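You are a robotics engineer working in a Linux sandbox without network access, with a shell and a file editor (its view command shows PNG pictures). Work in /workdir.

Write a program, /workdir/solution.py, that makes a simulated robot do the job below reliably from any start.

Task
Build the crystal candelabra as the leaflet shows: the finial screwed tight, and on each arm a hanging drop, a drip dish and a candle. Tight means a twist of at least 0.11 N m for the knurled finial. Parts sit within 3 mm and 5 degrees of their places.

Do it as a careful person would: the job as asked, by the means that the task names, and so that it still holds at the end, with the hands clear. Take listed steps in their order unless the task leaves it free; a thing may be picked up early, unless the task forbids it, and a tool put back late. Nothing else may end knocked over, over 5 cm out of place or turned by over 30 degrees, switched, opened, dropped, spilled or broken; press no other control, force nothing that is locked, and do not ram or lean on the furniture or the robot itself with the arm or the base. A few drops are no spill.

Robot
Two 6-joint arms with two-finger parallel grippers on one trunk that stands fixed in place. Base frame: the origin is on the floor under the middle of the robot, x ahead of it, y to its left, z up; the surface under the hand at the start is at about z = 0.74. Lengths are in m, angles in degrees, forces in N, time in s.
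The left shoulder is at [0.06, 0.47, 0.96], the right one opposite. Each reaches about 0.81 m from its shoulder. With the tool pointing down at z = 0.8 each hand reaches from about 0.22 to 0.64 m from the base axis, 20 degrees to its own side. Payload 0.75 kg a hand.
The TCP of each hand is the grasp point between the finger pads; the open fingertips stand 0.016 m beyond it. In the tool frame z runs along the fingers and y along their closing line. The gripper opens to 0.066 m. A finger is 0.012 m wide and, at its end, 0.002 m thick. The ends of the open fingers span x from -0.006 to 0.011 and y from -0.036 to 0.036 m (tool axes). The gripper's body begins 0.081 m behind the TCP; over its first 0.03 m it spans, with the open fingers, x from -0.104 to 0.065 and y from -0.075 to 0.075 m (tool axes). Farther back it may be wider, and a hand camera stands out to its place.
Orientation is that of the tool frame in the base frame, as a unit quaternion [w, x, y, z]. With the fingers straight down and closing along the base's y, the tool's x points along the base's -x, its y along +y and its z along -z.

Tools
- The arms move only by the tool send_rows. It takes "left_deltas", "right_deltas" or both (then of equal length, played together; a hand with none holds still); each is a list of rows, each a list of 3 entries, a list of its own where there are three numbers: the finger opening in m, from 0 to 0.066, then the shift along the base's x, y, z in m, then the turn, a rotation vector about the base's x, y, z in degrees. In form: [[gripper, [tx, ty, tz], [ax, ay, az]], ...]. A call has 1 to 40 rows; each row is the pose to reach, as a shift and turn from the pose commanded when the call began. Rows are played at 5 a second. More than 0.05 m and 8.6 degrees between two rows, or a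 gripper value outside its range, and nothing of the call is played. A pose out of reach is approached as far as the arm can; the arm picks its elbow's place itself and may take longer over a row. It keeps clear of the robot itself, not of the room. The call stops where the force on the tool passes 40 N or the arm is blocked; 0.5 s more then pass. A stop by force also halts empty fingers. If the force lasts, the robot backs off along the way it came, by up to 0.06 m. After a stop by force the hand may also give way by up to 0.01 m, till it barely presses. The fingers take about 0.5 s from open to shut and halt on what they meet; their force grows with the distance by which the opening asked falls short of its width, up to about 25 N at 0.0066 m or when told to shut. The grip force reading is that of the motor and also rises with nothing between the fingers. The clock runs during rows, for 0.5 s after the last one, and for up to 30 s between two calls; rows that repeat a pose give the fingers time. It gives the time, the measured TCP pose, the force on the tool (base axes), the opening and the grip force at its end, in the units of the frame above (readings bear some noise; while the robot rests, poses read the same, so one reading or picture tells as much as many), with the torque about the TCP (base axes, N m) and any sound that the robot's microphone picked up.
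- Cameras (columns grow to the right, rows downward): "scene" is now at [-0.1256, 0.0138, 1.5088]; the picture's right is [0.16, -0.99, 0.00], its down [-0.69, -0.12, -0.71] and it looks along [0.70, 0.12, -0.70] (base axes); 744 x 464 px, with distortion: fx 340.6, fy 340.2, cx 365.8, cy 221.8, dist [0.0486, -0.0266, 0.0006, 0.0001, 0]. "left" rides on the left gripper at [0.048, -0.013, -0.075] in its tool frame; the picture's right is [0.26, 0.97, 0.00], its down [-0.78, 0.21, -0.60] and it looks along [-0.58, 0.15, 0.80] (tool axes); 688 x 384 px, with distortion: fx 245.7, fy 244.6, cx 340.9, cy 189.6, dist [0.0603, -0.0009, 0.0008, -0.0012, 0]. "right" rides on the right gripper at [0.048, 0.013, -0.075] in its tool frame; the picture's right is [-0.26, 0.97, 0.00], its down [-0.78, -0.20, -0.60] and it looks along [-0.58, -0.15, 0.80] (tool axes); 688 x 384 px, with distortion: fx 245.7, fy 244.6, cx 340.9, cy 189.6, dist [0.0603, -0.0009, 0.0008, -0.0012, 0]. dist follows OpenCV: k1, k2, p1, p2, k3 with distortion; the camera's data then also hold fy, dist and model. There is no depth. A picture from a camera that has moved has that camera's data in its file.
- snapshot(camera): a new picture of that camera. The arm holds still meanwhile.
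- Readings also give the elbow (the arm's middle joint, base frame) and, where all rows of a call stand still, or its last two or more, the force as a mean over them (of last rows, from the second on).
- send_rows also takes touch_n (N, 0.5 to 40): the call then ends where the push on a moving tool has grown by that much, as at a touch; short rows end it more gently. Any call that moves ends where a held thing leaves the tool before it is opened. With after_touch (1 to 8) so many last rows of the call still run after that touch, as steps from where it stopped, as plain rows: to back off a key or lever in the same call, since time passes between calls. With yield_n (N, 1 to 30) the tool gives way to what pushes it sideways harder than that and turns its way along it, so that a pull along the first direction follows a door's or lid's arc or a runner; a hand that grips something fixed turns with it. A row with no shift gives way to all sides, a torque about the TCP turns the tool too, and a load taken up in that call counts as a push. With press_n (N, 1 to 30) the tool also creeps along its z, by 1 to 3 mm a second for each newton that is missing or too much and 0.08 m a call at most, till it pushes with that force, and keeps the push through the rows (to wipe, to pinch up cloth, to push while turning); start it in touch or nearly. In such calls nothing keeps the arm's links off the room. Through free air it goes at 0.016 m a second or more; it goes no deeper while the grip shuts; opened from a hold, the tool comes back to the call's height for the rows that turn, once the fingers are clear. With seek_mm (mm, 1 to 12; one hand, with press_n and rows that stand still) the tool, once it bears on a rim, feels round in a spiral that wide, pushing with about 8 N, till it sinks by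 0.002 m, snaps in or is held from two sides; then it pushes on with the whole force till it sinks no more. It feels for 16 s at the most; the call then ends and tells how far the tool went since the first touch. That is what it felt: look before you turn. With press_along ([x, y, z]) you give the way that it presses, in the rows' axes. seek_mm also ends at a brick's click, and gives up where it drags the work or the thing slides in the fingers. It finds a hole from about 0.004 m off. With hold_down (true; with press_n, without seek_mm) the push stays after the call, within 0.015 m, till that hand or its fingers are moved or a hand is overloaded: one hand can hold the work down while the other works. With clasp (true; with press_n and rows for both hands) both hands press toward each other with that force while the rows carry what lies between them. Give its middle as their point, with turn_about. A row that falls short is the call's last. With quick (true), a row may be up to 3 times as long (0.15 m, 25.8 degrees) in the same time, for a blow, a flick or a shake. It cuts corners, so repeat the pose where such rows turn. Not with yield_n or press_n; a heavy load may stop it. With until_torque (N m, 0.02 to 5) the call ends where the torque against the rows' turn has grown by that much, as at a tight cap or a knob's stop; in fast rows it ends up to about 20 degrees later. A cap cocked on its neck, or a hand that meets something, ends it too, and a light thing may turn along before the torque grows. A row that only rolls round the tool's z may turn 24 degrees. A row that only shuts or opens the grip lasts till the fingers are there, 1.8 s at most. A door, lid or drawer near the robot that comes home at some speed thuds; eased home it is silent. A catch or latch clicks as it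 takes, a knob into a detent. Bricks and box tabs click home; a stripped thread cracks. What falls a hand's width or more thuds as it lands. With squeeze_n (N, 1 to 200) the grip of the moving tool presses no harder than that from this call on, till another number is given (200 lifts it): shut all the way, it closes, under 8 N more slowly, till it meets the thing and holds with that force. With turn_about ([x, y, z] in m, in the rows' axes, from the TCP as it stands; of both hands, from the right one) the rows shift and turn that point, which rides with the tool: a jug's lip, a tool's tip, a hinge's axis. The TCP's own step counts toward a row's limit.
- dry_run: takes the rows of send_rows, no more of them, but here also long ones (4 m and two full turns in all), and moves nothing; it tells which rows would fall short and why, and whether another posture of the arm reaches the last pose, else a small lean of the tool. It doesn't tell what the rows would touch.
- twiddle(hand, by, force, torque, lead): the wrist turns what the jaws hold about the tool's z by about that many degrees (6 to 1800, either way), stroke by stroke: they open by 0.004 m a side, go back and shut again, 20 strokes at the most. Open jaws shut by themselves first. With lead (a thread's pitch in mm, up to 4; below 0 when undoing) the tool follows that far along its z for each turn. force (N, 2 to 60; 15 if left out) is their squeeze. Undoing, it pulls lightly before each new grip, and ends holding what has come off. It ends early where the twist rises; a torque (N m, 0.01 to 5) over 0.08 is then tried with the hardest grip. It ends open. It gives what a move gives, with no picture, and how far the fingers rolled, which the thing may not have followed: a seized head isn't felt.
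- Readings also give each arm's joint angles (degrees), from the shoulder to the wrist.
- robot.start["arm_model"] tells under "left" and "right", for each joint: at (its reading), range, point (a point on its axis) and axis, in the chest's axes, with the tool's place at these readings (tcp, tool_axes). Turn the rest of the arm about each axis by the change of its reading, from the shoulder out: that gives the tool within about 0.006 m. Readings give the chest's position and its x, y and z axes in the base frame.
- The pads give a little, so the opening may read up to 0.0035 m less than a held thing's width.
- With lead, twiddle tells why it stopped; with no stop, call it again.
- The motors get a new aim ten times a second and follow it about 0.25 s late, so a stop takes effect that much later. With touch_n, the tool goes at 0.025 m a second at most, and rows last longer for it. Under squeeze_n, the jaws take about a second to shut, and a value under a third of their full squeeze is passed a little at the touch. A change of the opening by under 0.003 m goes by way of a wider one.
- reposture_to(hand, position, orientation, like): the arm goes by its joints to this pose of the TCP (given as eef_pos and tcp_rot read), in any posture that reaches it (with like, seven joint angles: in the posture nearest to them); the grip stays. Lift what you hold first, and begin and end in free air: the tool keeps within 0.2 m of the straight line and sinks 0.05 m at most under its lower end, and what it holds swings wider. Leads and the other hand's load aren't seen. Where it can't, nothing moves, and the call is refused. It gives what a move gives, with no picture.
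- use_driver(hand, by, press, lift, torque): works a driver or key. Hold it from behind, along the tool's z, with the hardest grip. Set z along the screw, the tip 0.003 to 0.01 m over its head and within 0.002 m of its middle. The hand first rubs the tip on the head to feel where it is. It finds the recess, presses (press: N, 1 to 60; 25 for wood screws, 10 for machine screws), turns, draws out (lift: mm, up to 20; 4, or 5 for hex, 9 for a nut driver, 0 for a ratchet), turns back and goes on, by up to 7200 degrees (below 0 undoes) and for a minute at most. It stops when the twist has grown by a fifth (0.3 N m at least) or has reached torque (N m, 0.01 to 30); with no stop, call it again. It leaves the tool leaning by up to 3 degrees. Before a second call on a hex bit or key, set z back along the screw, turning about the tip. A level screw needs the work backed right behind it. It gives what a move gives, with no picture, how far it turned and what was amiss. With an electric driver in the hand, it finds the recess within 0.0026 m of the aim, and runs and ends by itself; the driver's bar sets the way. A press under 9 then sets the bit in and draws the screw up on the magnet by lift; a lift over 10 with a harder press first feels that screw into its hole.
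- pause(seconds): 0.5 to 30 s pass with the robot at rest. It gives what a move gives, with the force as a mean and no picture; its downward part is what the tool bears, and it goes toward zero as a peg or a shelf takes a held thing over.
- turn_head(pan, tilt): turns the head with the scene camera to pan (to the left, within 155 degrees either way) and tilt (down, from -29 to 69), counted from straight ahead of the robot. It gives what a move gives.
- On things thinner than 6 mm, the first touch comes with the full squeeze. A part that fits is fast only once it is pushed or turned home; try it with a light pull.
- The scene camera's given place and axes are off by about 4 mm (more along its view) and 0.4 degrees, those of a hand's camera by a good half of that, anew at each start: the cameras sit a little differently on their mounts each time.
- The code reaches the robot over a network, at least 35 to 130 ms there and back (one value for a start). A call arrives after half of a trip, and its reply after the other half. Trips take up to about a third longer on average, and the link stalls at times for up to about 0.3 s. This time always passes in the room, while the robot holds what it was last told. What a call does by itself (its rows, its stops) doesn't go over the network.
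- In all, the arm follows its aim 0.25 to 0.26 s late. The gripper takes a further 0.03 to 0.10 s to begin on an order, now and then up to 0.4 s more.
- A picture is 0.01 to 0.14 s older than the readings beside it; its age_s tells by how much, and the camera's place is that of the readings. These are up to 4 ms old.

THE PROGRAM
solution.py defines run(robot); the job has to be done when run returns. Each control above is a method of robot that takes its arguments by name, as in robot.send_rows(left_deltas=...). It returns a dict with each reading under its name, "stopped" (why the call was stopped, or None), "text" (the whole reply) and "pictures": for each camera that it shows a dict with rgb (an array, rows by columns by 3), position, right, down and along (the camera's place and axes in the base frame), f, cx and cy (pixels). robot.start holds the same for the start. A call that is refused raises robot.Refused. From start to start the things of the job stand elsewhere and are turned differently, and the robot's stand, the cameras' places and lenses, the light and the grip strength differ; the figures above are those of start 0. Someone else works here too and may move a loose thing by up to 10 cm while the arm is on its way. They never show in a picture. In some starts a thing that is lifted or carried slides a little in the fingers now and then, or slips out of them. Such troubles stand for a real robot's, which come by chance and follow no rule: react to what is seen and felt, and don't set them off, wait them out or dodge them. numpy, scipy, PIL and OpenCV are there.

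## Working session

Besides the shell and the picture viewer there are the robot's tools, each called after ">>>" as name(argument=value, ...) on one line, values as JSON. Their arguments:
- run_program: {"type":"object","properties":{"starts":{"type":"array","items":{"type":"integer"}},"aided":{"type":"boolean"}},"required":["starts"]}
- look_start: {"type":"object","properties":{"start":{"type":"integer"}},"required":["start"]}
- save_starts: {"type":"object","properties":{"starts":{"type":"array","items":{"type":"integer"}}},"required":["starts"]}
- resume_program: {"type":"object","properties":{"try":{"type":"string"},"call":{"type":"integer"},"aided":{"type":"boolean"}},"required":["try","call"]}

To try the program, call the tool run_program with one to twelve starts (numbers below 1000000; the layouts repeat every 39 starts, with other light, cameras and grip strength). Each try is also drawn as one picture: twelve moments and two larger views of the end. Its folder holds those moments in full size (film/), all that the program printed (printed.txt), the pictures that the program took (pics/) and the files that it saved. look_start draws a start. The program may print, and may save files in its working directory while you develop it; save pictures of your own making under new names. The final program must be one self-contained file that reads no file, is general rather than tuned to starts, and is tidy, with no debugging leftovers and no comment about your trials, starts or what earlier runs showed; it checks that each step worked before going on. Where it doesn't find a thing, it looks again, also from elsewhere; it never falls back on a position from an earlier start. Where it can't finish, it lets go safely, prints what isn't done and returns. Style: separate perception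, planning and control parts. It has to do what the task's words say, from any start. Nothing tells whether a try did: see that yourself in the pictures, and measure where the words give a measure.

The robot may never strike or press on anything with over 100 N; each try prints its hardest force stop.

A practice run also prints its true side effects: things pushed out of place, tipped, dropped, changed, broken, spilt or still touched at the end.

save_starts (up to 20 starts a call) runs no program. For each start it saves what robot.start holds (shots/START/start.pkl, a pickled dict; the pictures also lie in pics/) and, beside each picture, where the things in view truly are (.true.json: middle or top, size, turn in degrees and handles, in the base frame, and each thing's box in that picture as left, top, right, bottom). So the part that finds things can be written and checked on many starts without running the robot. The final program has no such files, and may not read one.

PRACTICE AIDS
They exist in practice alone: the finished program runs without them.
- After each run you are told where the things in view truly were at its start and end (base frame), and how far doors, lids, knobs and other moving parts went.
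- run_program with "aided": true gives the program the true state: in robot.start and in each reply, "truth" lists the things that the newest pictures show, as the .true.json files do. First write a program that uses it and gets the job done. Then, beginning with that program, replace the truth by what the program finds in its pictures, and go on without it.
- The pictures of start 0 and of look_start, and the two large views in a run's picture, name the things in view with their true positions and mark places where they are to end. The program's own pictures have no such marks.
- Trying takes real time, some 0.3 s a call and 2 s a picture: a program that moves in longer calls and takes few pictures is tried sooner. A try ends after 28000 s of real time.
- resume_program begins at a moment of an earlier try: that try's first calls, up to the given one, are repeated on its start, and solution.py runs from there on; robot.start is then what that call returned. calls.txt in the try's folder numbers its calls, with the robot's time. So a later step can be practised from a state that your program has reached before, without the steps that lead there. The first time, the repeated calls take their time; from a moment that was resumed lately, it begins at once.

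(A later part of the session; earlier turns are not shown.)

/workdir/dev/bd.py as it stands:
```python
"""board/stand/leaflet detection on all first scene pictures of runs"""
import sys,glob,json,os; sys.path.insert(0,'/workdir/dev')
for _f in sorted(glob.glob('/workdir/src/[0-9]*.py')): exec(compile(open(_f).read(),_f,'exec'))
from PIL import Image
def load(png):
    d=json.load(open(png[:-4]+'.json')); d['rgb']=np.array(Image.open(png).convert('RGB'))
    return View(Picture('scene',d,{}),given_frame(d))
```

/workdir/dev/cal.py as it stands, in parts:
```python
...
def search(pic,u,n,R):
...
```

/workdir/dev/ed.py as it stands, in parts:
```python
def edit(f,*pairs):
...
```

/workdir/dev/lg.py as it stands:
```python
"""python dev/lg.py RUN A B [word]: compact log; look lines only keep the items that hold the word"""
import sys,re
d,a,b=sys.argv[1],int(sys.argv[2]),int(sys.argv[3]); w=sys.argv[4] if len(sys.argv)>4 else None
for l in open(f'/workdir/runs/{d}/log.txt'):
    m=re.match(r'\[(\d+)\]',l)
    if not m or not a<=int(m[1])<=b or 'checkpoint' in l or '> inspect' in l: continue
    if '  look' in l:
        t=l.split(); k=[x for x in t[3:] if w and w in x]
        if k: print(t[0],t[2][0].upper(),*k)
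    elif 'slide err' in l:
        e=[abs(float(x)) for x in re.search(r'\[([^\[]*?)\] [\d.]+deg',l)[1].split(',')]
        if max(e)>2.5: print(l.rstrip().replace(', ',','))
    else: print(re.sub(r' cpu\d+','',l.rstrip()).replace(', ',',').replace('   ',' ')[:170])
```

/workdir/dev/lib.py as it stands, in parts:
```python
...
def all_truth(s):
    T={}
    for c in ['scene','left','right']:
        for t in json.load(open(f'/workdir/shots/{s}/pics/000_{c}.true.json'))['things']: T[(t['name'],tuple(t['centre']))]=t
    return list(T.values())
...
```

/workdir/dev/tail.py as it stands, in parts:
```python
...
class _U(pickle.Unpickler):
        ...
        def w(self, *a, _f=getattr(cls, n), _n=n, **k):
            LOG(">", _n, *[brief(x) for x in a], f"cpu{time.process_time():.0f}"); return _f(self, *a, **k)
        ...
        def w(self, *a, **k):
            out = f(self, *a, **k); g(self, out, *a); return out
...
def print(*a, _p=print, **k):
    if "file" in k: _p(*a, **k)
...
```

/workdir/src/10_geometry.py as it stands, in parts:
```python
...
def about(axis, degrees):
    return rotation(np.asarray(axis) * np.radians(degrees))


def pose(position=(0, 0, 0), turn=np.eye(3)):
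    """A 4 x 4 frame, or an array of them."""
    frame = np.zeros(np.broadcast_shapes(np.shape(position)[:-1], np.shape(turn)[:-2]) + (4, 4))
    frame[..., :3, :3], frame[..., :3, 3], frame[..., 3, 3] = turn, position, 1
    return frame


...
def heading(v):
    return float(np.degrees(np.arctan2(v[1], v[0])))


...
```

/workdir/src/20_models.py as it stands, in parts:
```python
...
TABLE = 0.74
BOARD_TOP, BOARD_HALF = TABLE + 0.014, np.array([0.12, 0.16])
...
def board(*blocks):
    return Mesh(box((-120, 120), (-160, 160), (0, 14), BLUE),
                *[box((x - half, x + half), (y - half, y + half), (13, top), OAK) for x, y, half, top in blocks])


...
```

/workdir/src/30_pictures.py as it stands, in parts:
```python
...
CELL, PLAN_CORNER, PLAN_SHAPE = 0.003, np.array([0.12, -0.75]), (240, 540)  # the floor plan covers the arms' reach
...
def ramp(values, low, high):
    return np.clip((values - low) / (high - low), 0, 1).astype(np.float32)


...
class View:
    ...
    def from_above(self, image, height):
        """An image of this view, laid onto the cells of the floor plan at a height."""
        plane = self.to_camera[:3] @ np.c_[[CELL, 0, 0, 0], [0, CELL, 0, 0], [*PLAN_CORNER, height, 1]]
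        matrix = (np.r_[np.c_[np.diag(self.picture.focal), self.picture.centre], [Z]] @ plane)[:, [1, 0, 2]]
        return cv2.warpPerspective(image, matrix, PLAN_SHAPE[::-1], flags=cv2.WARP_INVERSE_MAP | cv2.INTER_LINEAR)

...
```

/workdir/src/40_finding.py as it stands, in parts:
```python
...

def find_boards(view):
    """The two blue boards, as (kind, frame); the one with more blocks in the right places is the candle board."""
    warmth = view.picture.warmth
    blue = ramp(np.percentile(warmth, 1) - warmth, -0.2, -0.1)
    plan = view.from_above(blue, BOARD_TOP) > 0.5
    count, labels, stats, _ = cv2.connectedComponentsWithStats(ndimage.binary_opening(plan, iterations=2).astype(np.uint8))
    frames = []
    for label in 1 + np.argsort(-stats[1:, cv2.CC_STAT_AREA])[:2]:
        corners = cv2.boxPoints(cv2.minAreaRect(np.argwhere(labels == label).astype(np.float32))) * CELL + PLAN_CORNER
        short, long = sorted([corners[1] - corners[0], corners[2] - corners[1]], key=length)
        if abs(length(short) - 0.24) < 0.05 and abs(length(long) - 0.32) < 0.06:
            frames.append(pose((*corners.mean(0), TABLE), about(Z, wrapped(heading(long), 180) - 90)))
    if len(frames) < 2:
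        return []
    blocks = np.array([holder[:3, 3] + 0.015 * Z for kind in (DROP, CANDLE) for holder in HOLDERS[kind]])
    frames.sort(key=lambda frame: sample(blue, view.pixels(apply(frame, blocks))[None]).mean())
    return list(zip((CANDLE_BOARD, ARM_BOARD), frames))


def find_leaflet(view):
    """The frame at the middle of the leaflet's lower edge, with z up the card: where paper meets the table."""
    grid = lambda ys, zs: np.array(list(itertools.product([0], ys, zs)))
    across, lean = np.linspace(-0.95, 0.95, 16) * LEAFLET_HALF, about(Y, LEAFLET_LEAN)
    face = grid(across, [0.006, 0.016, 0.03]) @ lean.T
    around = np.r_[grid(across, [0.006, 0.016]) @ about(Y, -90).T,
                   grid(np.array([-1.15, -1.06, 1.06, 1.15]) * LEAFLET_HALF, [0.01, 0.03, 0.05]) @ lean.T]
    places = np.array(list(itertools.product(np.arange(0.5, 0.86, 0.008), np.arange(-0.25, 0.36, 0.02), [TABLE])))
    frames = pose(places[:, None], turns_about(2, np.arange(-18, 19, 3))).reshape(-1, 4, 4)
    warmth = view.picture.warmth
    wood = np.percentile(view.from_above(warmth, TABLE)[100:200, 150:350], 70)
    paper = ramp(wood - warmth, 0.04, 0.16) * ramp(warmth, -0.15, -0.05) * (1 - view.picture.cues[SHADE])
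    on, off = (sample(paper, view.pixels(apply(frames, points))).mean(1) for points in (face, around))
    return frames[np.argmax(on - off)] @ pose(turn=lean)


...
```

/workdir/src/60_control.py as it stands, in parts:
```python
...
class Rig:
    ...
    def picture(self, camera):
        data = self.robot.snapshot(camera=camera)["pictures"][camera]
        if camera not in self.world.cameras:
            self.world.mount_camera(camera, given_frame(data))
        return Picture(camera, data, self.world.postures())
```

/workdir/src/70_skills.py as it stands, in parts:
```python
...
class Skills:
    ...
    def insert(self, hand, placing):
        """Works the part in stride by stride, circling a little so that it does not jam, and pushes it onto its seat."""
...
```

View /tmp/a.png

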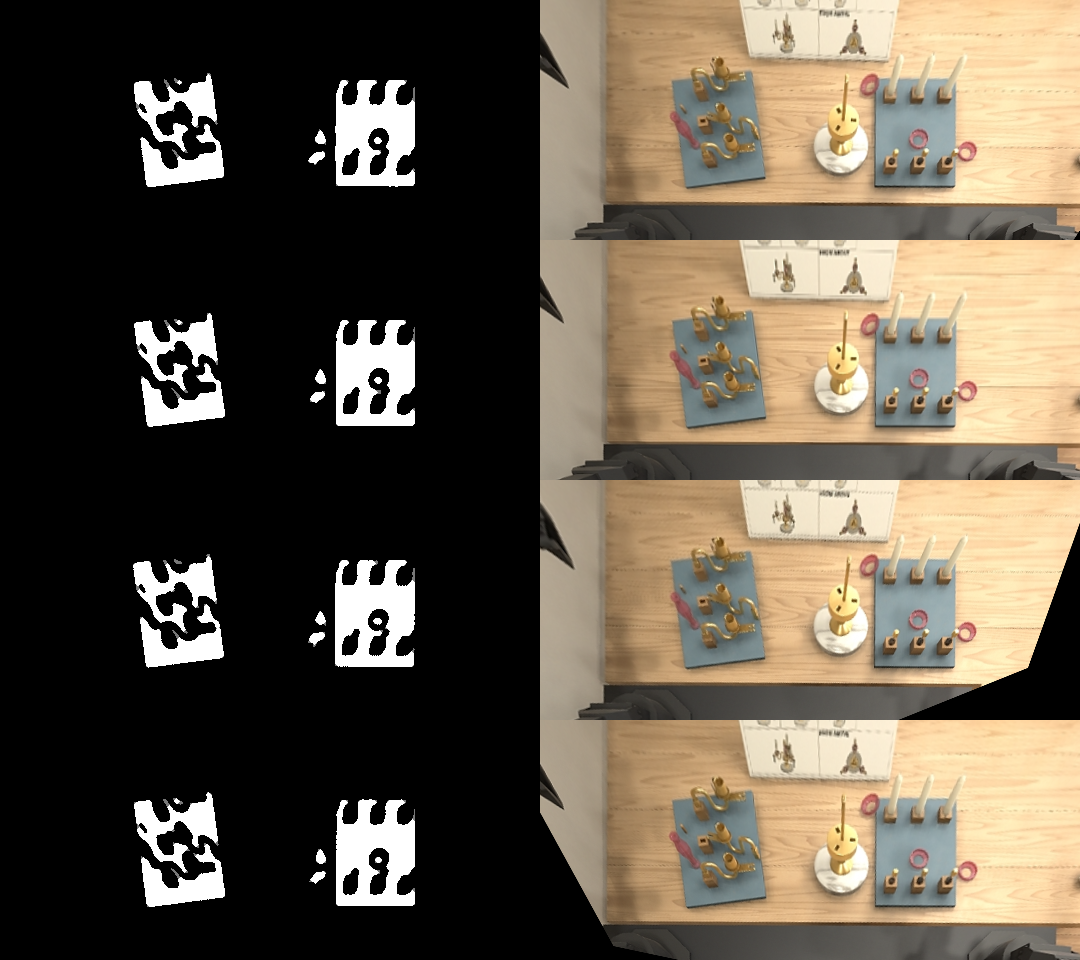

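```bash
cd /workdir; export OMP_NUM_THREADS=1 OPENBLAS_NUM_THREADS=1
python - <<'E'
import sys; sys.path.insert(0,'dev')
from ed import edit
edit('src/40_finding.py',
(('def find_boards(view):','    blocks = np.array'),
'''def find_boards(view):
    """The two boards, as (kind, frame): the rectangles that are bluest inside and least blue around.
    The one with more blocks in the right places is the candle board."""
    warmth = view.picture.warmth
    blue = ramp(np.percentile(warmth, 1) - warmth, -0.16, -0.08)
    plan, turns = view.from_above(blue, BOARD_TOP), np.arange(-90.0, 90)
    offsets, places = (np.moveaxis(np.indices(shape), 0, -1) * CELL for shape in ((151, 151), PLAN_SHAPE))

    def match(turn):
        beyond = (np.abs((offsets - offsets[75, 75]) @ about(Z, turn)[:2, :2]) - BOARD_HALF).max(-1)
        inside, around = beyond < 0, np.abs(beyond - 0.008) < 0.008
        return cv2.filter2D(plan, -1, inside / inside.sum() - around / around.sum(), borderType=cv2.BORDER_CONSTANT)
    scores, frames = np.array([match(turn) for turn in turns]), []
    for _ in range(2):
        k, row, column = np.unravel_index(scores.argmax(), scores.shape)
        if scores[k, row, column] < 0.25:
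            return []
        frames.append(pose((*(PLAN_CORNER + places[row, column]), TABLE), about(Z, turns[k])))
        scores[:, np.linalg.norm(places - places[row, column], axis=-1) < 2 * BOARD_HALF[0]] = 0
'''))
E
cat > /tmp/b.py <<'E'
exec(open('/workdir/dev/bd.py').read())
import re,time,pickle
old={}
src=open('/workdir/backup/src_025/40_finding.py').read(); exec(src[src.index('def find_boards'):src.index('def find_leaflet')].replace('find_boards','old_boards'))
src=open('/workdir/src/40_finding.py').read(); exec(src[src.index('def find_boards'):src.index('def find_leaflet')].replace('        if scores[k, row','        SC.append(round(float(scores.max()),2))\n        if scores[k, row'))
for r in sorted(glob.glob('/workdir/runs/02[1-5]_*')+glob.glob('/workdir/runs/012_*')):
    P=sorted(glob.glob(r+'/pics/*_scene.png'))
    if len(P)<2: continue
    view=load(P[1]); SC=[]; t=time.time(); N=find_boards(view); t=time.time()-t; O=old_boards(view)
    tj=P[1][:-4]+'.true.json'
    out=[]
    for (k,F),o in zip(N,O or [None]*2):
        out.append(f"{k.name[:3]} {(F[:2,3]*1e3).round()} {heading(F[:3,0]):.0f}"+(f" d{((F-o[1])[:2,3]*1e3).round()} {heading(F[:3,0])-heading(o[1][:3,0]):.1f}" if o else ' OLD NONE'))
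    print(r[-12:],SC,*out,f'{t:.1f}s')
E
python /tmp/b.py
```

```text
s/012_start0 [0.72, 0.67] can [ 378. -297.] -90 d[1. 0.] 0.0 arm [387. 288.] -84 d[-1. -0.] 0.3 1.9s
/012_start13 [0.73, 0.57] can [ 429. -297.] -90 d[1. 0.] 0.0 arm [432. 354.] 88 d[-1. -1.] 180.0 1.5s
/012_start17 [0.68, 0.58] can [ 414. -219.] 88 d[2. 2.] 180.0 arm [426. 465.] -83 d[-1.  1.] -0.4 1.8s
s/012_start2 [0.74, 0.6] can [396. -87.] -88 d[ 1. -1.] -0.1 arm [390. 474.] -85 d[ 0. -1.] -0.5 1.7s
/012_start20 [0.69, 0.65] can [ 438. -252.] -90 d[2. 1.] 0.0 arm [441. 342.] -86 d[-1. -1.] 0.2 1.7s
/012_start22 [0.73, 0.59] can [ 438. -150.] 77 d[-1.  1.] 179.9 arm [438. 447.] 86 d[0. 1.] 180.1 1.6s
/012_start27 [0.7, 0.61] can [ 411. -180.] -90 d[2. 0.] 0.0 arm [417. 399.] 88 d[-1.  1.] 179.8 1.7s
/012_start33 [0.73, 0.59] can [ 423. -234.] -88 d[-1.  1.] 0.1 arm [432. 369.] 84 d[ 0. -2.] 179.4 2.1s
/012_start36 [0.68, 0.59] can [ 411. -258.] -87 d[1. 1.] -0.4 arm [432. 387.] -90 d[ 2. -1.] 0.0 2.1s
s/012_start4 [0.68, 0.61] can [ 417. -264.] -90 d[-1.  2.] 0.0 arm [429. 372.] 88 d[-0.  1.] 180.1 1.9s
s/012_start6 [0.68, 0.59] can [ 471. -174.] 87 d[1. 1.] 179.7 arm [459. 432.] -89 d[-0. -0.] -0.3 2.0s
s/012_start9 [0.73, 0.6] can [ 429. -246.] -90 d[0. 0.] 0.0 arm [429. 366.] -90 d[-0. -2.] 0.0 2.0s
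/021_start11 [0.68, 0.63] can [ 444. -315.] -90 d[-1.  2.] 0.0 arm [414. 291.] -89 d[-1. -1.] 0.2 2.0s
/021_start13 [0.73, 0.57] can [ 429. -297.] -90 d[1. 0.] 0.0 arm [432. 354.] 88 d[-0. -1.] 179.8 2.1s
/021_start19 [0.73, 0.6] can [ 381. -288.] -90 d[-2.  0.] 0.0 arm [384. 360.] -85 d[ 2. -1.] 0.2 1.8s
s/021_start2 [0.74, 0.6] can [396. -87.] -88 d[ 0. -1.] -0.4 arm [390. 474.] -85 d[-0. -1.] -0.5 1.5s
/021_start25 [0.73, 0.61] can [ 390. -279.] -90 d[ 0. -0.] 0.0 arm [381. 324.] -89 d[0. 1.] 0.1 1.4s
/021_start26 [0.69, 0.61] can [ 420. -312.] 87 d[1. 1.] 179.7 arm [438. 309.] -90 d[1. 1.] 0.0 1.5s
s/021_start3 [0.67, 0.58] can [ 429. -171.] 86 d[0. 0.] 179.8 arm [459. 477.] -87 d[-0.  1.] 0.2 1.4s
/021_start33 [0.72, 0.59] can [ 423. -234.] -88 d[-2.  1.] 0.1 arm [432. 369.] 84 d[ 0. -2.] 179.5 1.4s
s/021_start4 [0.68, 0.61] can [ 417. -264.] -90 d[-1.  2.] 0.0 arm [429. 372.] 88 d[-1.  1.] 180.1 1.4s
s/021_start9 [0.73, 0.6] can [ 429. -246.] -90 d[-0.  0.] 0.0 arm [429. 366.] -90 d[-0. -2.] 0.0 1.9s
/022_start13 [0.73, 0.57] can [ 429. -297.] -90 d[ 2. -0.] 0.0 arm [432. 354.] 88 d[-0. -1.] 179.8 2.0s
/022_start14 [0.74, 0.54] can [ 483. -207.] -90 d[ 0. -1.] 0.0 arm [474. 456.] 83 d[22. -4.] 179.8 1.9s
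/022_start16 [0.73, 0.58] can [ 459. -102.] -88 d[1. 0.] 0.0 arm [474. 429.] -86 d[-1. -0.] -0.4 1.9s
/022_start19 [0.73, 0.6] can [ 381. -288.] -90 d[-2.  0.] 0.0 arm [384. 360.] -85 d[ 2. -1.] 0.2 2.0s
s/022_start2 [0.74, 0.6] can [396. -87.] -88 d[ 1. -1.] -0.0 arm [390. 474.] -85 d[-0. -1.] -0.4 1.7s
/022_start25 [0.72, 0.61] can [ 390. -279.] -90 d[ 0. -0.] 0.0 arm [381. 324.] -89 d[0. 1.] 0.0 1.5s
/022_start26 [0.69, 0.61] can [ 420. -312.] 87 d[1. 1.] 180.0 arm [438. 309.] -90 d[1. 1.] 0.0 1.4s
s/022_start3 [0.67, 0.58] can [ 429. -171.] 86 d[ 0. -0.] 180.1 arm [459. 477.] -87 d[-0.  1.] 0.1 1.4s
/022_start33 [0.72, 0.59] can [ 423. -234.] -88 d[-2.  1.] 0.1 arm [432. 369.] 84 d[ 0. -2.] 179.5 1.5s
s/022_start4 [0.68, 0.61] can [ 417. -264.] -90 d[-1.  2.] 0.0 arm [429. 372.] 88 d[-1.  1.] 180.2 1.7s
s/022_start6 [0.68, 0.59] can [ 471. -174.] 87 d[1. 1.] 179.9 arm [459. 432.] -89 d[-0. -0.] -0.3 1.6s
s/022_start9 [0.73, 0.6] can [ 429. -246.] -90 d[-0.  0.] 0.0 arm [429. 366.] -90 d[ 0. -1.] 0.0 1.8s
/023_start14 [0.74, 0.54] can [ 483. -207.] -90 d[ 0. -1.] 0.0 arm [474. 456.] 83 d[20. -3.] 179.9 1.5s
/023_start19 [0.73, 0.6] can [ 381. -288.] -90 d[-2.  0.] 0.0 arm [384. 360.] -85 d[ 2. -1.] 0.2 1.6s
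/023_start25 [0.73, 0.61] can [ 390. -279.] -90 d[ 0. -0.] 0.0 arm [381. 324.] -89 d[0. 0.] -0.2 1.6s
s/023_start3 [0.67, 0.57] can [ 429. -171.] 86 d[ 1. -0.] 180.0 arm [459. 477.] -87 d[-1.  2.] 0.3 1.5s
/023_start39 [0.73, 0.67] can [ 381. -312.] -90 d[ 0. -2.] 0.0 arm [387. 276.] -84 d[-1. -1.] 0.3 1.4s
/023_start51 [0.71, 0.62] can [ 450. -243.] 89 OLD NONE arm [453. 375.] -85 OLD NONE 2.0s
/023_start56 [0.68, 0.57] can [ 423. -219.] 89 d[2. 1.] 180.2 arm [429. 462.] -83 d[-1. -2.] -0.7 1.4s
/023_start59 [0.69, 0.64] can [ 435. -255.] -90 d[-1. -0.] 0.0 arm [441. 336.] -86 d[-0. -0.] 0.3 1.4s
s/023_start6 [0.68, 0.59] can [ 471. -174.] 87 d[0. 1.] 179.8 arm [459. 432.] -89 d[-0. -1.] -0.3 1.3s
/023_start61 [0.73, 0.59] can [ 426. -147.] 76 d[ 1. -0.] 179.2 arm [426. 450.] 86 d[-1.  1.] 180.5 1.4s
/023_start68 [0.68, 0.66] can [ 456. -249.] -90 d[ 0. -1.] 0.0 arm [423. 399.] 83 d[-2.  1.] 179.8 1.3s
s/023_start9 [0.73, 0.6] can [ 429. -246.] -90 d[-0.  0.] 0.0 arm [429. 366.] -90 d[-0. -2.] 0.0 1.4s
/024_start79 [0.71, 0.6] can [ 417. -243.] 87 d[ 1. -2.] 179.1 arm [432. 369.] -90 d[0. 2.] 0.0 1.3s
/024_start81 [0.68, 0.58] can [ 426. -168.] 87 d[1. 1.] 180.0 arm [447. 480.] -87 d[-2. -1.] -0.2 1.4s
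/024_start83 [0.66, 0.61] can [ 420. -246.] 86 d[-1. -1.] 180.1 arm [435. 375.] 87 d[0. 1.] 180.0 1.3s
/024_start85 [0.68, 0.6] can [ 453. -159.] -90 d[-0. -2.] 0.0 arm [432. 519.] 76 d[-1. -2.] 179.8 1.4s
/024_start86 [0.66, 0.63] can [ 480. -294.] 85 d[-1. -2.] 179.8 arm [504. 369.] -90 d[ 1. -0.] 0.0 1.4s
/024_start87 [0.72, 0.6] can [ 432. -234.] -90 d[2. 2.] 0.0 arm [435. 378.] -89 d[-2.  1.] 1.0 1.4s
/024_start88 [0.68, 0.62] can [ 426. -249.] -90 d[-0. -0.] 0.0 arm [435. 348.] -85 d[2. 1.] 0.2 1.5s
/024_start93 [0.7, 0.57] can [ 438. -237.] -90 d[1. 0.] 0.0 arm [411. 363.] 89 d[1. 0.] 180.4 1.5s
/024_start95 [0.68, 0.57] can [ 423. -216.] 88 d[ 1. -1.] 179.6 arm [435. 465.] -82 d[1. 1.] 0.2 1.4s
/024_start96 [0.63, 0.61] can [ 498. -321.] -85 d[-0. -1.] -0.4 arm [489. 339.] 86 d[-1.  0.] 180.4 1.4s
/024_start98 [0.69, 0.62] can [ 447. -255.] -90 d[0. 0.] 0.0 arm [447. 339.] -86 d[-2.  0.] -0.1 1.4s
/024_start99 [0.68, 0.58] can [ 438. -249.] -88 d[1. 0.] 0.2 arm [447. 384.] -86 d[-0.  0.] -0.4 1.6s
025_start128 [0.69, 0.62] can [ 432. -300.] -90 d[-2. -0.] 0.0 arm [405. 300.] -89 d[ 0. -0.] 0.1 1.4s
025_start140 [0.69, 0.58] can [ 432. -306.] 80 d[-1.  0.] 180.0 arm [444. 321.] 88 d[-1. -1.] 179.5 1.4s
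025_start141 [0.67, 0.6] can [ 432. -252.] -90 d[1. 1.] -0.8 arm [420. 360.] -90 d[ 0. -0.] 0.0 1.3s
025_start144 [0.68, 0.6] can [ 405. -174.] -90 d[-1. -1.] -0.8 arm [402. 396.] -90 d[0. 0.] 0.9 1.4s
025_start145 [0.72, 0.58] can [ 438. -252.] -90 d[-1. -0.] 0.0 arm [438. 342.] -90 d[ 3. -0.] 0.0 1.3s
025_start147 [0.69, 0.59] can [ 417. -255.] -90 d[-0.  1.] -0.9 arm [450. 339.] 89 d[-1.  1.] 179.9 1.4s
025_start148 [0.7, 0.63] can [ 393. -129.] -90 d[-1.  0.] -1.1 arm [381. 492.] -83 d[1. 0.] 0.0 1.3s
025_start149 [0.71, 0.57] can [ 501. -189.] 84 d[-2. -1.] 180.1 arm [522. 420.] 89 d[ 0. -1.] 179.9 1.3s
025_start151 [0.72, 0.59] can [ 429. -300.] -90 d[-1. -0.] 0.0 arm [438. 324.] -90 d[-0.  0.] -0.8 1.3s
025_start152 [0.7, 0.58] can [ 429. -201.] -88 d[-1.  1.] 0.2 arm [435. 432.] -88 d[-1. -0.] -0.7 1.3s
025_start153 [0.68, 0.61] can [ 411. -252.] -86 d[ 2. -1.] 0.6 arm [432. 390.] -90 d[1. 1.] 0.9 1.3s
025_start155 [0.68, 0.56] can [ 438. -258.] -90 OLD NONE arm [447. 333.] -83 OLD NONE 1.3s
```

```bash
cd /workdir; export OMP_NUM_THREADS=1 OPENBLAS_NUM_THREADS=1
sed -i 's/plan, turns = view.from_above(blue, BOARD_TOP), np.arange(-90.0, 90)/plan, turns = view.from_above(blue, BOARD_TOP), np.arange(-180.0, 0)/' src/40_finding.py; grep -n "wrapped(\|heading(" src/*.py | cut -c1-140
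python dev/lg.py 025_start128 100 185 | cut -c1-170
```

```text
src/10_geometry.py:81:def heading(v):
src/10_geometry.py:85:def wrapped(degrees, period=360):
[100] reconsider fini24 0.7676834274949622 ['w1.56 m0.77 tilt4','w1.47 m0.74 tilt4','w1.36 m0.72 tilt3']
[100] > take ['fini24'] 
[101] > close_in left fini24 <left c2.6 w28 h0.0 lean0 tool2 at[0.538,0.489,0.757]>
[108] grip 0.0 -> 26.5 32.9
[110] found fini24 [0.532,0.491,0.815] tilt21 s1.00 c1.00 g0.46 n21
[110] reconsider fini24 0.6865384807953467 ['w0.71 m0.69 tilt21','w0.69 m0.68 tilt21','w0.53 m0.56 tilt4','w0.49 m0.55 tilt3','w0.43 m0.53 tilt3','w0.38 m0.51 tilt2']
[110] > put left <left c0.4 w28 h0.0 lean20 tool20 at[0.352,0.065,0.988]>
[111] witness 293 dist 0.17 way 79 own 70
[114] WATCH fini24  offset [2.0,3.9,17.1] depth -13.7 tilt [-1.3,-5.7,0.0]
[117] WATCH fini24  offset [-2.9,-6.3,6.4] depth -3.0 tilt [-18.5,5.2,0.0]
[119] press err [-1.4,0.8,-2.8] 0.2deg F [-11.2,14.7,-4.8]
[121] WATCH fini24  offset [-0.5,2.6,3.5] depth -0.1 tilt [-1.5,0.4,0.0]
[125] WATCH fini24  offset [0.0,-0.2,9.4] depth -6.0 tilt [0.8,-0.1,0.0]
[126] press err [-2.4,-0.9,1.2] 0.4deg F [-11.8,15.7,-1.5]
[128] WATCH fini24  offset [-2.4,-2.0,3.9] depth -0.5 tilt [0.6,0.3,0.0]
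[132] WATCH fini24  offset [-0.3,0.6,7.0] depth -3.6 tilt [0.5,0.2,0.0]
[133] press err [-0.6,-0.6,0.7] 0.6deg F [-7.6,11.7,0.4]
[135] WATCH fini24  offset [1.4,-0.3,2.4] depth 1.0 tilt [3.8,-0.2,0.0]
[139] WATCH fini24  offset [0.1,-1.4,6.5] depth -3.1 tilt [-1.0,0.2,0.0]
[140] press err [-1.5,-0.7,0.9] 0.5deg F [-8.4,10.7,0.1]
[142] reconsider fini24 0.4921891220045294 ['w0.32 m0.49 tilt17','w0.31 m0.48 tilt11','w0.26 m0.47 tilt11','w0.22 m0.46 tilt18','w0.05 m0.41 tilt11','w0.05 m0.41 tilt11']
[142] WATCH fini24  offset [-0.5,-0.1,2.8] depth 0.6 tilt [0.2,0.3,0.0]
[146] reconsider fini24 0.4998864571224244 ['w0.36 m0.50 tilt16','w0.28 m0.48 tilt17','w0.23 m0.46 tilt10','w0.22 m0.46 tilt11','w0.22 m0.46 tilt11','w0.22 m0.47 tilt17']
[146] WATCH fini24  offset [0.4,-0.5,5.7] depth -2.3 tilt [0.6,-0.0,0.0]
[147] press err [-1.1,0.1,1.3] 0.3deg F [-10.6,13.6,1.2]
[149] WATCH fini24  offset [0.2,0.5,2.8] depth 0.6 tilt [0.5,-0.0,0.0]
[149] SETBACK the finial does not find its opening
[152] reconsider fini24 0.47031965850653584 ['w0.24 m0.47 tilt17','w0.16 m0.44 tilt5','w0.16 m0.44 tilt5','w0.14 m0.44 tilt5','w0.11 m0.43 tilt5','w0.11 m0.43 tilt5']
[152] > put left <left c0.8 w28 h0.0 lean8 tool7 at[0.354,0.058,0.989]>
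[156] witness 206 dist 0.17 way 84 own 105
[160] WATCH fini24  offset [3.4,-3.8,18.9] depth -15.5 tilt [-0.8,-0.5,0.0]
[163] WATCH fini24  offset [-2.0,-1.6,7.5] depth -4.1 tilt [1.9,3.7,0.0]
[165] press err [0.6,0.6,-3.1] 0.4deg F [-7.6,13.5,-4.9]
[167] reconsider fini24 0.40271598896801875 ['w0.01 m0.40 tilt1','w0.00 m0.40 tilt0']
[167] WATCH fini24  offset [0.4,0.5,-0.1] depth 3.5 tilt [0.5,0.2,0.0]
[167] > leave left fini24
[169] grip 44.5 -> 44.2 0.1
[172] seated? fini24 [0.6,0.5,-1.8] lean 2.1 misses 0 True
[172] > screw fini24
[182] grip 0.0 -> 27.1 9.2
[184] roll 240 q7 -119.5 T [0.33,0.13,0.06] F [4.0,-4.9,3.2] open 26.2 [([0.353,0.06,0.995],-102.0,0)]
```

```bash
cd /workdir; export OMP_NUM_THREADS=1 OPENBLAS_NUM_THREADS=1; python dev/wt.py 025_start128 finial 100 185 2>&1 | cut -c1-170 | head -30;  python dev/wt.py 025_start149 finial 80 165 2>&1 | cut -c1-170 | head -30
```

```text
Traceback (most recent call last):
  File "/workdir/dev/wt.py", line 27, in <module>
    report(sys.argv[1],globals()[sys.argv[2]],*map(int,sys.argv[3:]))
                       ~~~~~~~~~^^^^^^^^^^^^^
KeyError: 'finial'
Traceback (most recent call last):
  File "/workdir/dev/wt.py", line 27, in <module>
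    report(sys.argv[1],globals()[sys.argv[2]],*map(int,sys.argv[3:]))
                       ~~~~~~~~~^^^^^^^^^^^^^
KeyError: 'finial'
```

```bash
cd /workdir; export OMP_NUM_THREADS=1 OPENBLAS_NUM_THREADS=1; python dev/wt.py 025_start128 FINIAL 100 185 2>&1 | cut -c1-170 | head -30;  python dev/wt.py 025_start149 FINIAL 80 165 2>&1 | cut -c1-170 | head -30
```

```text
[110] > put left <left c0.4 w28 h0.0 lean20 tool20 at[0.352, 0.065, 0.988]> cpu46
[114] fini24  offset [2.0,3.9,17.1] depth -13.7 tilt [-1.3,-5.7,0.0] | true [-4, -2, 17] 21
[117] fini24  offset [-2.9,-6.3,6.4] depth -3.0 tilt [-18.5,5.2,0.0] | true [0, -1, 9] 21
[121] fini24  offset [-0.5,2.6,3.5] depth -0.1 tilt [-1.5,0.4,0.0] | true [2, 0, 4] 2
[125] fini24  offset [0.0,-0.2,9.4] depth -6.0 tilt [0.8,-0.1,0.0] | true [5, 1, 10] 0
[128] fini24  offset [-2.4,-2.0,3.9] depth -0.5 tilt [0.6,0.3,0.0] | true [7, 1, 4] 2
[132] fini24  offset [-0.3,0.6,7.0] depth -3.6 tilt [0.5,0.2,0.0] | true [4, 1, 7] 1
[135] fini24  offset [1.4,-0.3,2.4] depth 1.0 tilt [3.8,-0.2,0.0] | true [6, 4, 3] 8
[139] fini24  offset [0.1,-1.4,6.5] depth -3.1 tilt [-1.0,0.2,0.0] | true [6, 3, 8] 4
[142] fini24  offset [-0.5,-0.1,2.8] depth 0.6 tilt [0.2,0.3,0.0] | true [6, 2, 4] 5
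[146] fini24  offset [0.4,-0.5,5.7] depth -2.3 tilt [0.6,-0.0,0.0] | true [7, 2, 7] 4
[149] fini24  offset [0.2,0.5,2.8] depth 0.6 tilt [0.5,-0.0,0.0] | true [6, 2, 4] 3
[149] SETBACK the finial does not find its opening
[152] > put left <left c0.8 w28 h0.0 lean8 tool7 at[0.354, 0.058, 0.989]> cpu58
[160] fini24  offset [3.4,-3.8,18.9] depth -15.5 tilt [-0.8,-0.5,0.0] | true [4, 5, 18] 3
[163] fini24  offset [-2.0,-1.6,7.5] depth -4.1 tilt [1.9,3.7,0.0] | true [3, 1, 7] 4
[167] fini24  offset [0.4,0.5,-0.1] depth 3.5 tilt [0.5,0.2,0.0] | true [0, 0, 0] 0
[172]   seated? fini24 [0.6, 0.5, -1.8] lean 2.1 misses 0 True
[86] > put left <left c0.5 w28 h0.0 lean1 tool1 at[0.464, 0.132, 0.99]> cpu46
[91] fini23  offset [-1.2,-0.9,14.6] depth -11.2 tilt [0.1,-0.4,0.0] | true [0, 2, 15] 3
[94] fini23  offset [0.1,4.5,7.0] depth -3.6 tilt [4.7,-1.7,0.0] | true [2, 1, 7] 3
[98] fini23  offset [-0.2,0.4,4.7] depth -1.3 tilt [-0.1,0.1,0.0] | true [0, 2, 5] 7
[102] fini23  offset [0.1,0.8,7.4] depth -4.0 tilt [0.5,-0.2,0.0] | true [-1, 2, 8] 7
[105] fini23  offset [-0.4,0.5,4.3] depth -0.9 tilt [-1.1,0.1,0.0] | true [-2, 3, 5] 7
[109] fini23  offset [-0.5,0.9,8.3] depth -4.9 tilt [-0.6,0.1,0.0] | true [-2, 3, 9] 6
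[112] fini23  offset [-0.0,0.4,4.6] depth -1.2 tilt [-1.2,0.2,0.0] | true [-3, 4, 5] 6
[116] fini23  offset [0.9,3.9,9.6] depth -6.2 tilt [3.7,-1.2,0.0] | true [-3, 5, 9] 4
[120] fini23  offset [-4.3,-6.5,3.1] depth 0.3 tilt [1.6,0.3,0.0] | true [-6, 9, 4] 1
[124] fini23  offset [-1.9,-3.2,8.1] depth -4.7 tilt [0.4,0.1,0.0] | true [-3, 4, 9] 1
[128] fini23  offset [2.1,5.9,-1.3] depth 4.7 tilt [-1.7,0.2,0.0] | true [0, 0, 0] 0
[128] SETBACK the finial does not find its opening
[131] > put left <left c0.9 w28 h0.0 lean16 tool17 at[0.465, 0.133, 0.989]> cpu56
[137] fini23  offset [1.1,-3.2,16.4] depth -13.0 tilt [-6.1,-2.0,0.0] | true [-1, 1, 17] 8
[140] fini23  offset [-0.3,-0.8,8.6] depth -5.2 tilt [-0.5,-0.2,0.0] | true [0, 1, 9] 2
[143] fini23  offset [0.2,-0.2,-0.4] depth 3.8 tilt [0.2,0.0,0.0] | true [0, 0, 0] 0
[148]   seated? fini23 [0.4, -0.0, -0.4] lean 0.5 misses 0 True
```

```bash
cd /workdir; export OMP_NUM_THREADS=1 OPENBLAS_NUM_THREADS=1; cat dev/wt.py; for r in runs/023_* runs/024_* runs/025_*; do python - $r <<'E'
import sys,re
r=sys.argv[1]; L=open(r+'/log.txt').read().splitlines(); out=[]; on=False; ci=''
for i,l in enumerate(L):
    m=re.search(r'> close_in \w+ fini\d+ <(\w+) c[\d.]+ w(\d+) h[\d.]+ lean(\d+)',l)
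    if m: ci=f'w{m[2]}/l{m[3]}'
    m=re.search(r'> put (\w+) <\w+ c([\d.]+) w\d+ h[\d.]+ lean(\d+)',l)
    if m: cur=[ci,m[1][0],'lean'+m[3],0,'']
    m=re.search(r'witness \d+ dist ([\d.]+) way (\d+) own (\d+)',l)
    if m: cur[4]=f'wit{m[1]}/{m[3]}'
    if 'WATCH fini' in l:
        cur[3]+=1
        if cur not in out or out[-1] is not cur: out.append(cur)
print(r[5:],*[' '.join(map(str,c)) for c in out],sep=' | ')
E
done
```

```text
"""python dev/wt.py RUN KIND [FROM TO]: believed (WATCH) against true offsets of a part from its seat"""
import sys,re; sys.path.insert(0,'/workdir/dev')
from lib import *
def true_offset(truth,kind):
    T=lambda n:[t for t in truth if n in t['name'] and 'board' not in t['name']]
    bases=[truth_frame(t)[1] for t in T('stand' if kind in (COLUMN,FINIAL,ARM) else 'scroll arm')]
    seats=[b@s for b in bases for s in (SOCKETS if kind is ARM else [SEATS[kind]])]
    mid=np.array([0,0,.061]) if kind is CANDLE else kind.mesh.middle
    return [(apply(inverse(s),np.array(t['centre']))-mid,t['tilt'],np.array(t['centre'])) for t in T(kind.name) for s in seats]
def report(d,kind,a=0,b=9999):
    C=load_calls(d); base=C[0][1].get('count',0); side='left'
    for l in open(f'/workdir/runs/{d}/log.txt'):
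        m=re.match(r'\[(\d+)\]',l)
        if not m or not a<=int(m[1])<=b: continue
        i=int(m[1]); key=kind.name[:4]
        if '> put' in l or '> mend' in l: side='right' if 'right' in l else 'left'; head=l
        if re.search(r'WATCH '+key,l):
            if head: print(head.rstrip()[:120]); head=None
            o=C[i-base][2]; j=i
            while C[j-base][0]=='snapshot': j-=1
            p=np.array(C[j-base][2][side+'_eef_pos'])
            c=[x for x in true_offset(o.get('truth') or [],kind) if length(x[2]-p)<0.11]
            t=min(c,key=lambda x:length(x[0])) if c else None
            print(l.rstrip().replace('  WATCH ','').replace(', ',','),'| true', (t[0]*1e3).round().astype(int).tolist() if t else None, t and t[1])
        elif 'SETBACK' in l and kind.name in l or 'seated? '+key in l and i<C.__len__()-30: print(l.rstrip()[:110])
if __name__=='__main__':
    report(sys.argv[1],globals()[sys.argv[2]],*map(int,sys.argv[3:]))
023_start14 | w28/l0 l lean4 3 wit0.17/104
023_start19 | w28/l15 l lean18 3 wit0.17/126
023_start25 | w28/l15 l lean15 3 wit0.17/78
023_start3 | w28/l90 l lean91 3 wit0.28/84
023_start39 | w28/l15 l lean15 3 wit0.17/72
023_start51 | w28/l0 l lean2 3 wit0.17/103
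023_start56 | w28/l15 l lean17 3 wit0.17/125
023_start59 | w28/l90 l lean95 3 wit0.22/102
023_start6 | w28/l15 l lean13 5 wit0.17/118
023_start61 | w28/l0 l lean1 3 wit0.17/116
023_start68 | w28/l75 l lean72 4 wit0.17/120 | w28/l75 l lean110 2 wit0.17/111 | w28/l105 l lean104 3 wit0.17/120
023_start9 | w28/l0 l lean1 3 wit0.17/58
024_start79 | w28/l15 l lean17 5 wit0.22/104 | w28/l105 l lean107 3 wit0.17/116
024_start81 | w28/l90 l lean91 3 wit0.35/76
024_start83 | w27/l30 l lean32 3 wit0.17/96
024_start85 | w28/l0 l lean1 3 wit0.17/58
024_start86 | w28/l0 l lean4 5 wit0.17/101
024_start87 | w28/l0 l lean2 3 wit0.17/56
024_start88 | w28/l90 l lean92 3 wit0.17/122
024_start93 | w28/l0 l lean1 11 wit0.17/52 | w28/l0 l lean5 3 wit0.17/111
024_start95 | w27/l30 l lean31 3 wit0.17/110
024_start96 | w27/l45 l lean52 3 wit0.17/90
024_start98 | w28/l90 l lean91 3 wit0.17/114
024_start99 | w28/l105 l lean105 3 wit0.17/107
025_start128 | w28/l0 l lean20 11 wit0.17/70 | w28/l0 l lean8 3 wit0.17/105
025_start140 | w28/l0 l lean3 5 wit0.17/53
025_start141 | w28/l15 l lean15 3 wit0.17/69
025_start144 | w28/l0 l lean1 3 wit0.17/111
025_start145 | w28/l0 l lean2 3 wit0.17/84
025_start147 | w28/l0 l lean12 5 wit0.17/93
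025_start148 | w28/l0 l lean2 3 wit0.17/105
025_start149 | w28/l0 l lean1 11 wit0.17/59 | w28/l0 l lean16 3 wit0.17/71
025_start151 | w28/l0 l lean3 3 wit0.17/56
025_start152 | w27/l30 l lean32 5 wit0.17/105
025_start153 | w28/l0 l lean1 3 wit0.17/52
025_start155
```

```bash
cd /workdir && ls src && wc -l src/* && ls backup | tail
```

```text
00_head.py
10_geometry.py
20_models.py
30_pictures.py
32_world.py
40_finding.py
50_planning.py
60_control.py
70_skills.py
80_job.py
    19 src/00_head.py
   165 src/10_geometry.py
   376 src/20_models.py
   312 src/30_pictures.py
   333 src/32_world.py
   269 src/40_finding.py
   693 src/50_planning.py
   162 src/60_control.py
   521 src/70_skills.py
   201 src/80_job.py
  3051 total
src_022
src_023
src_024
src_025
```

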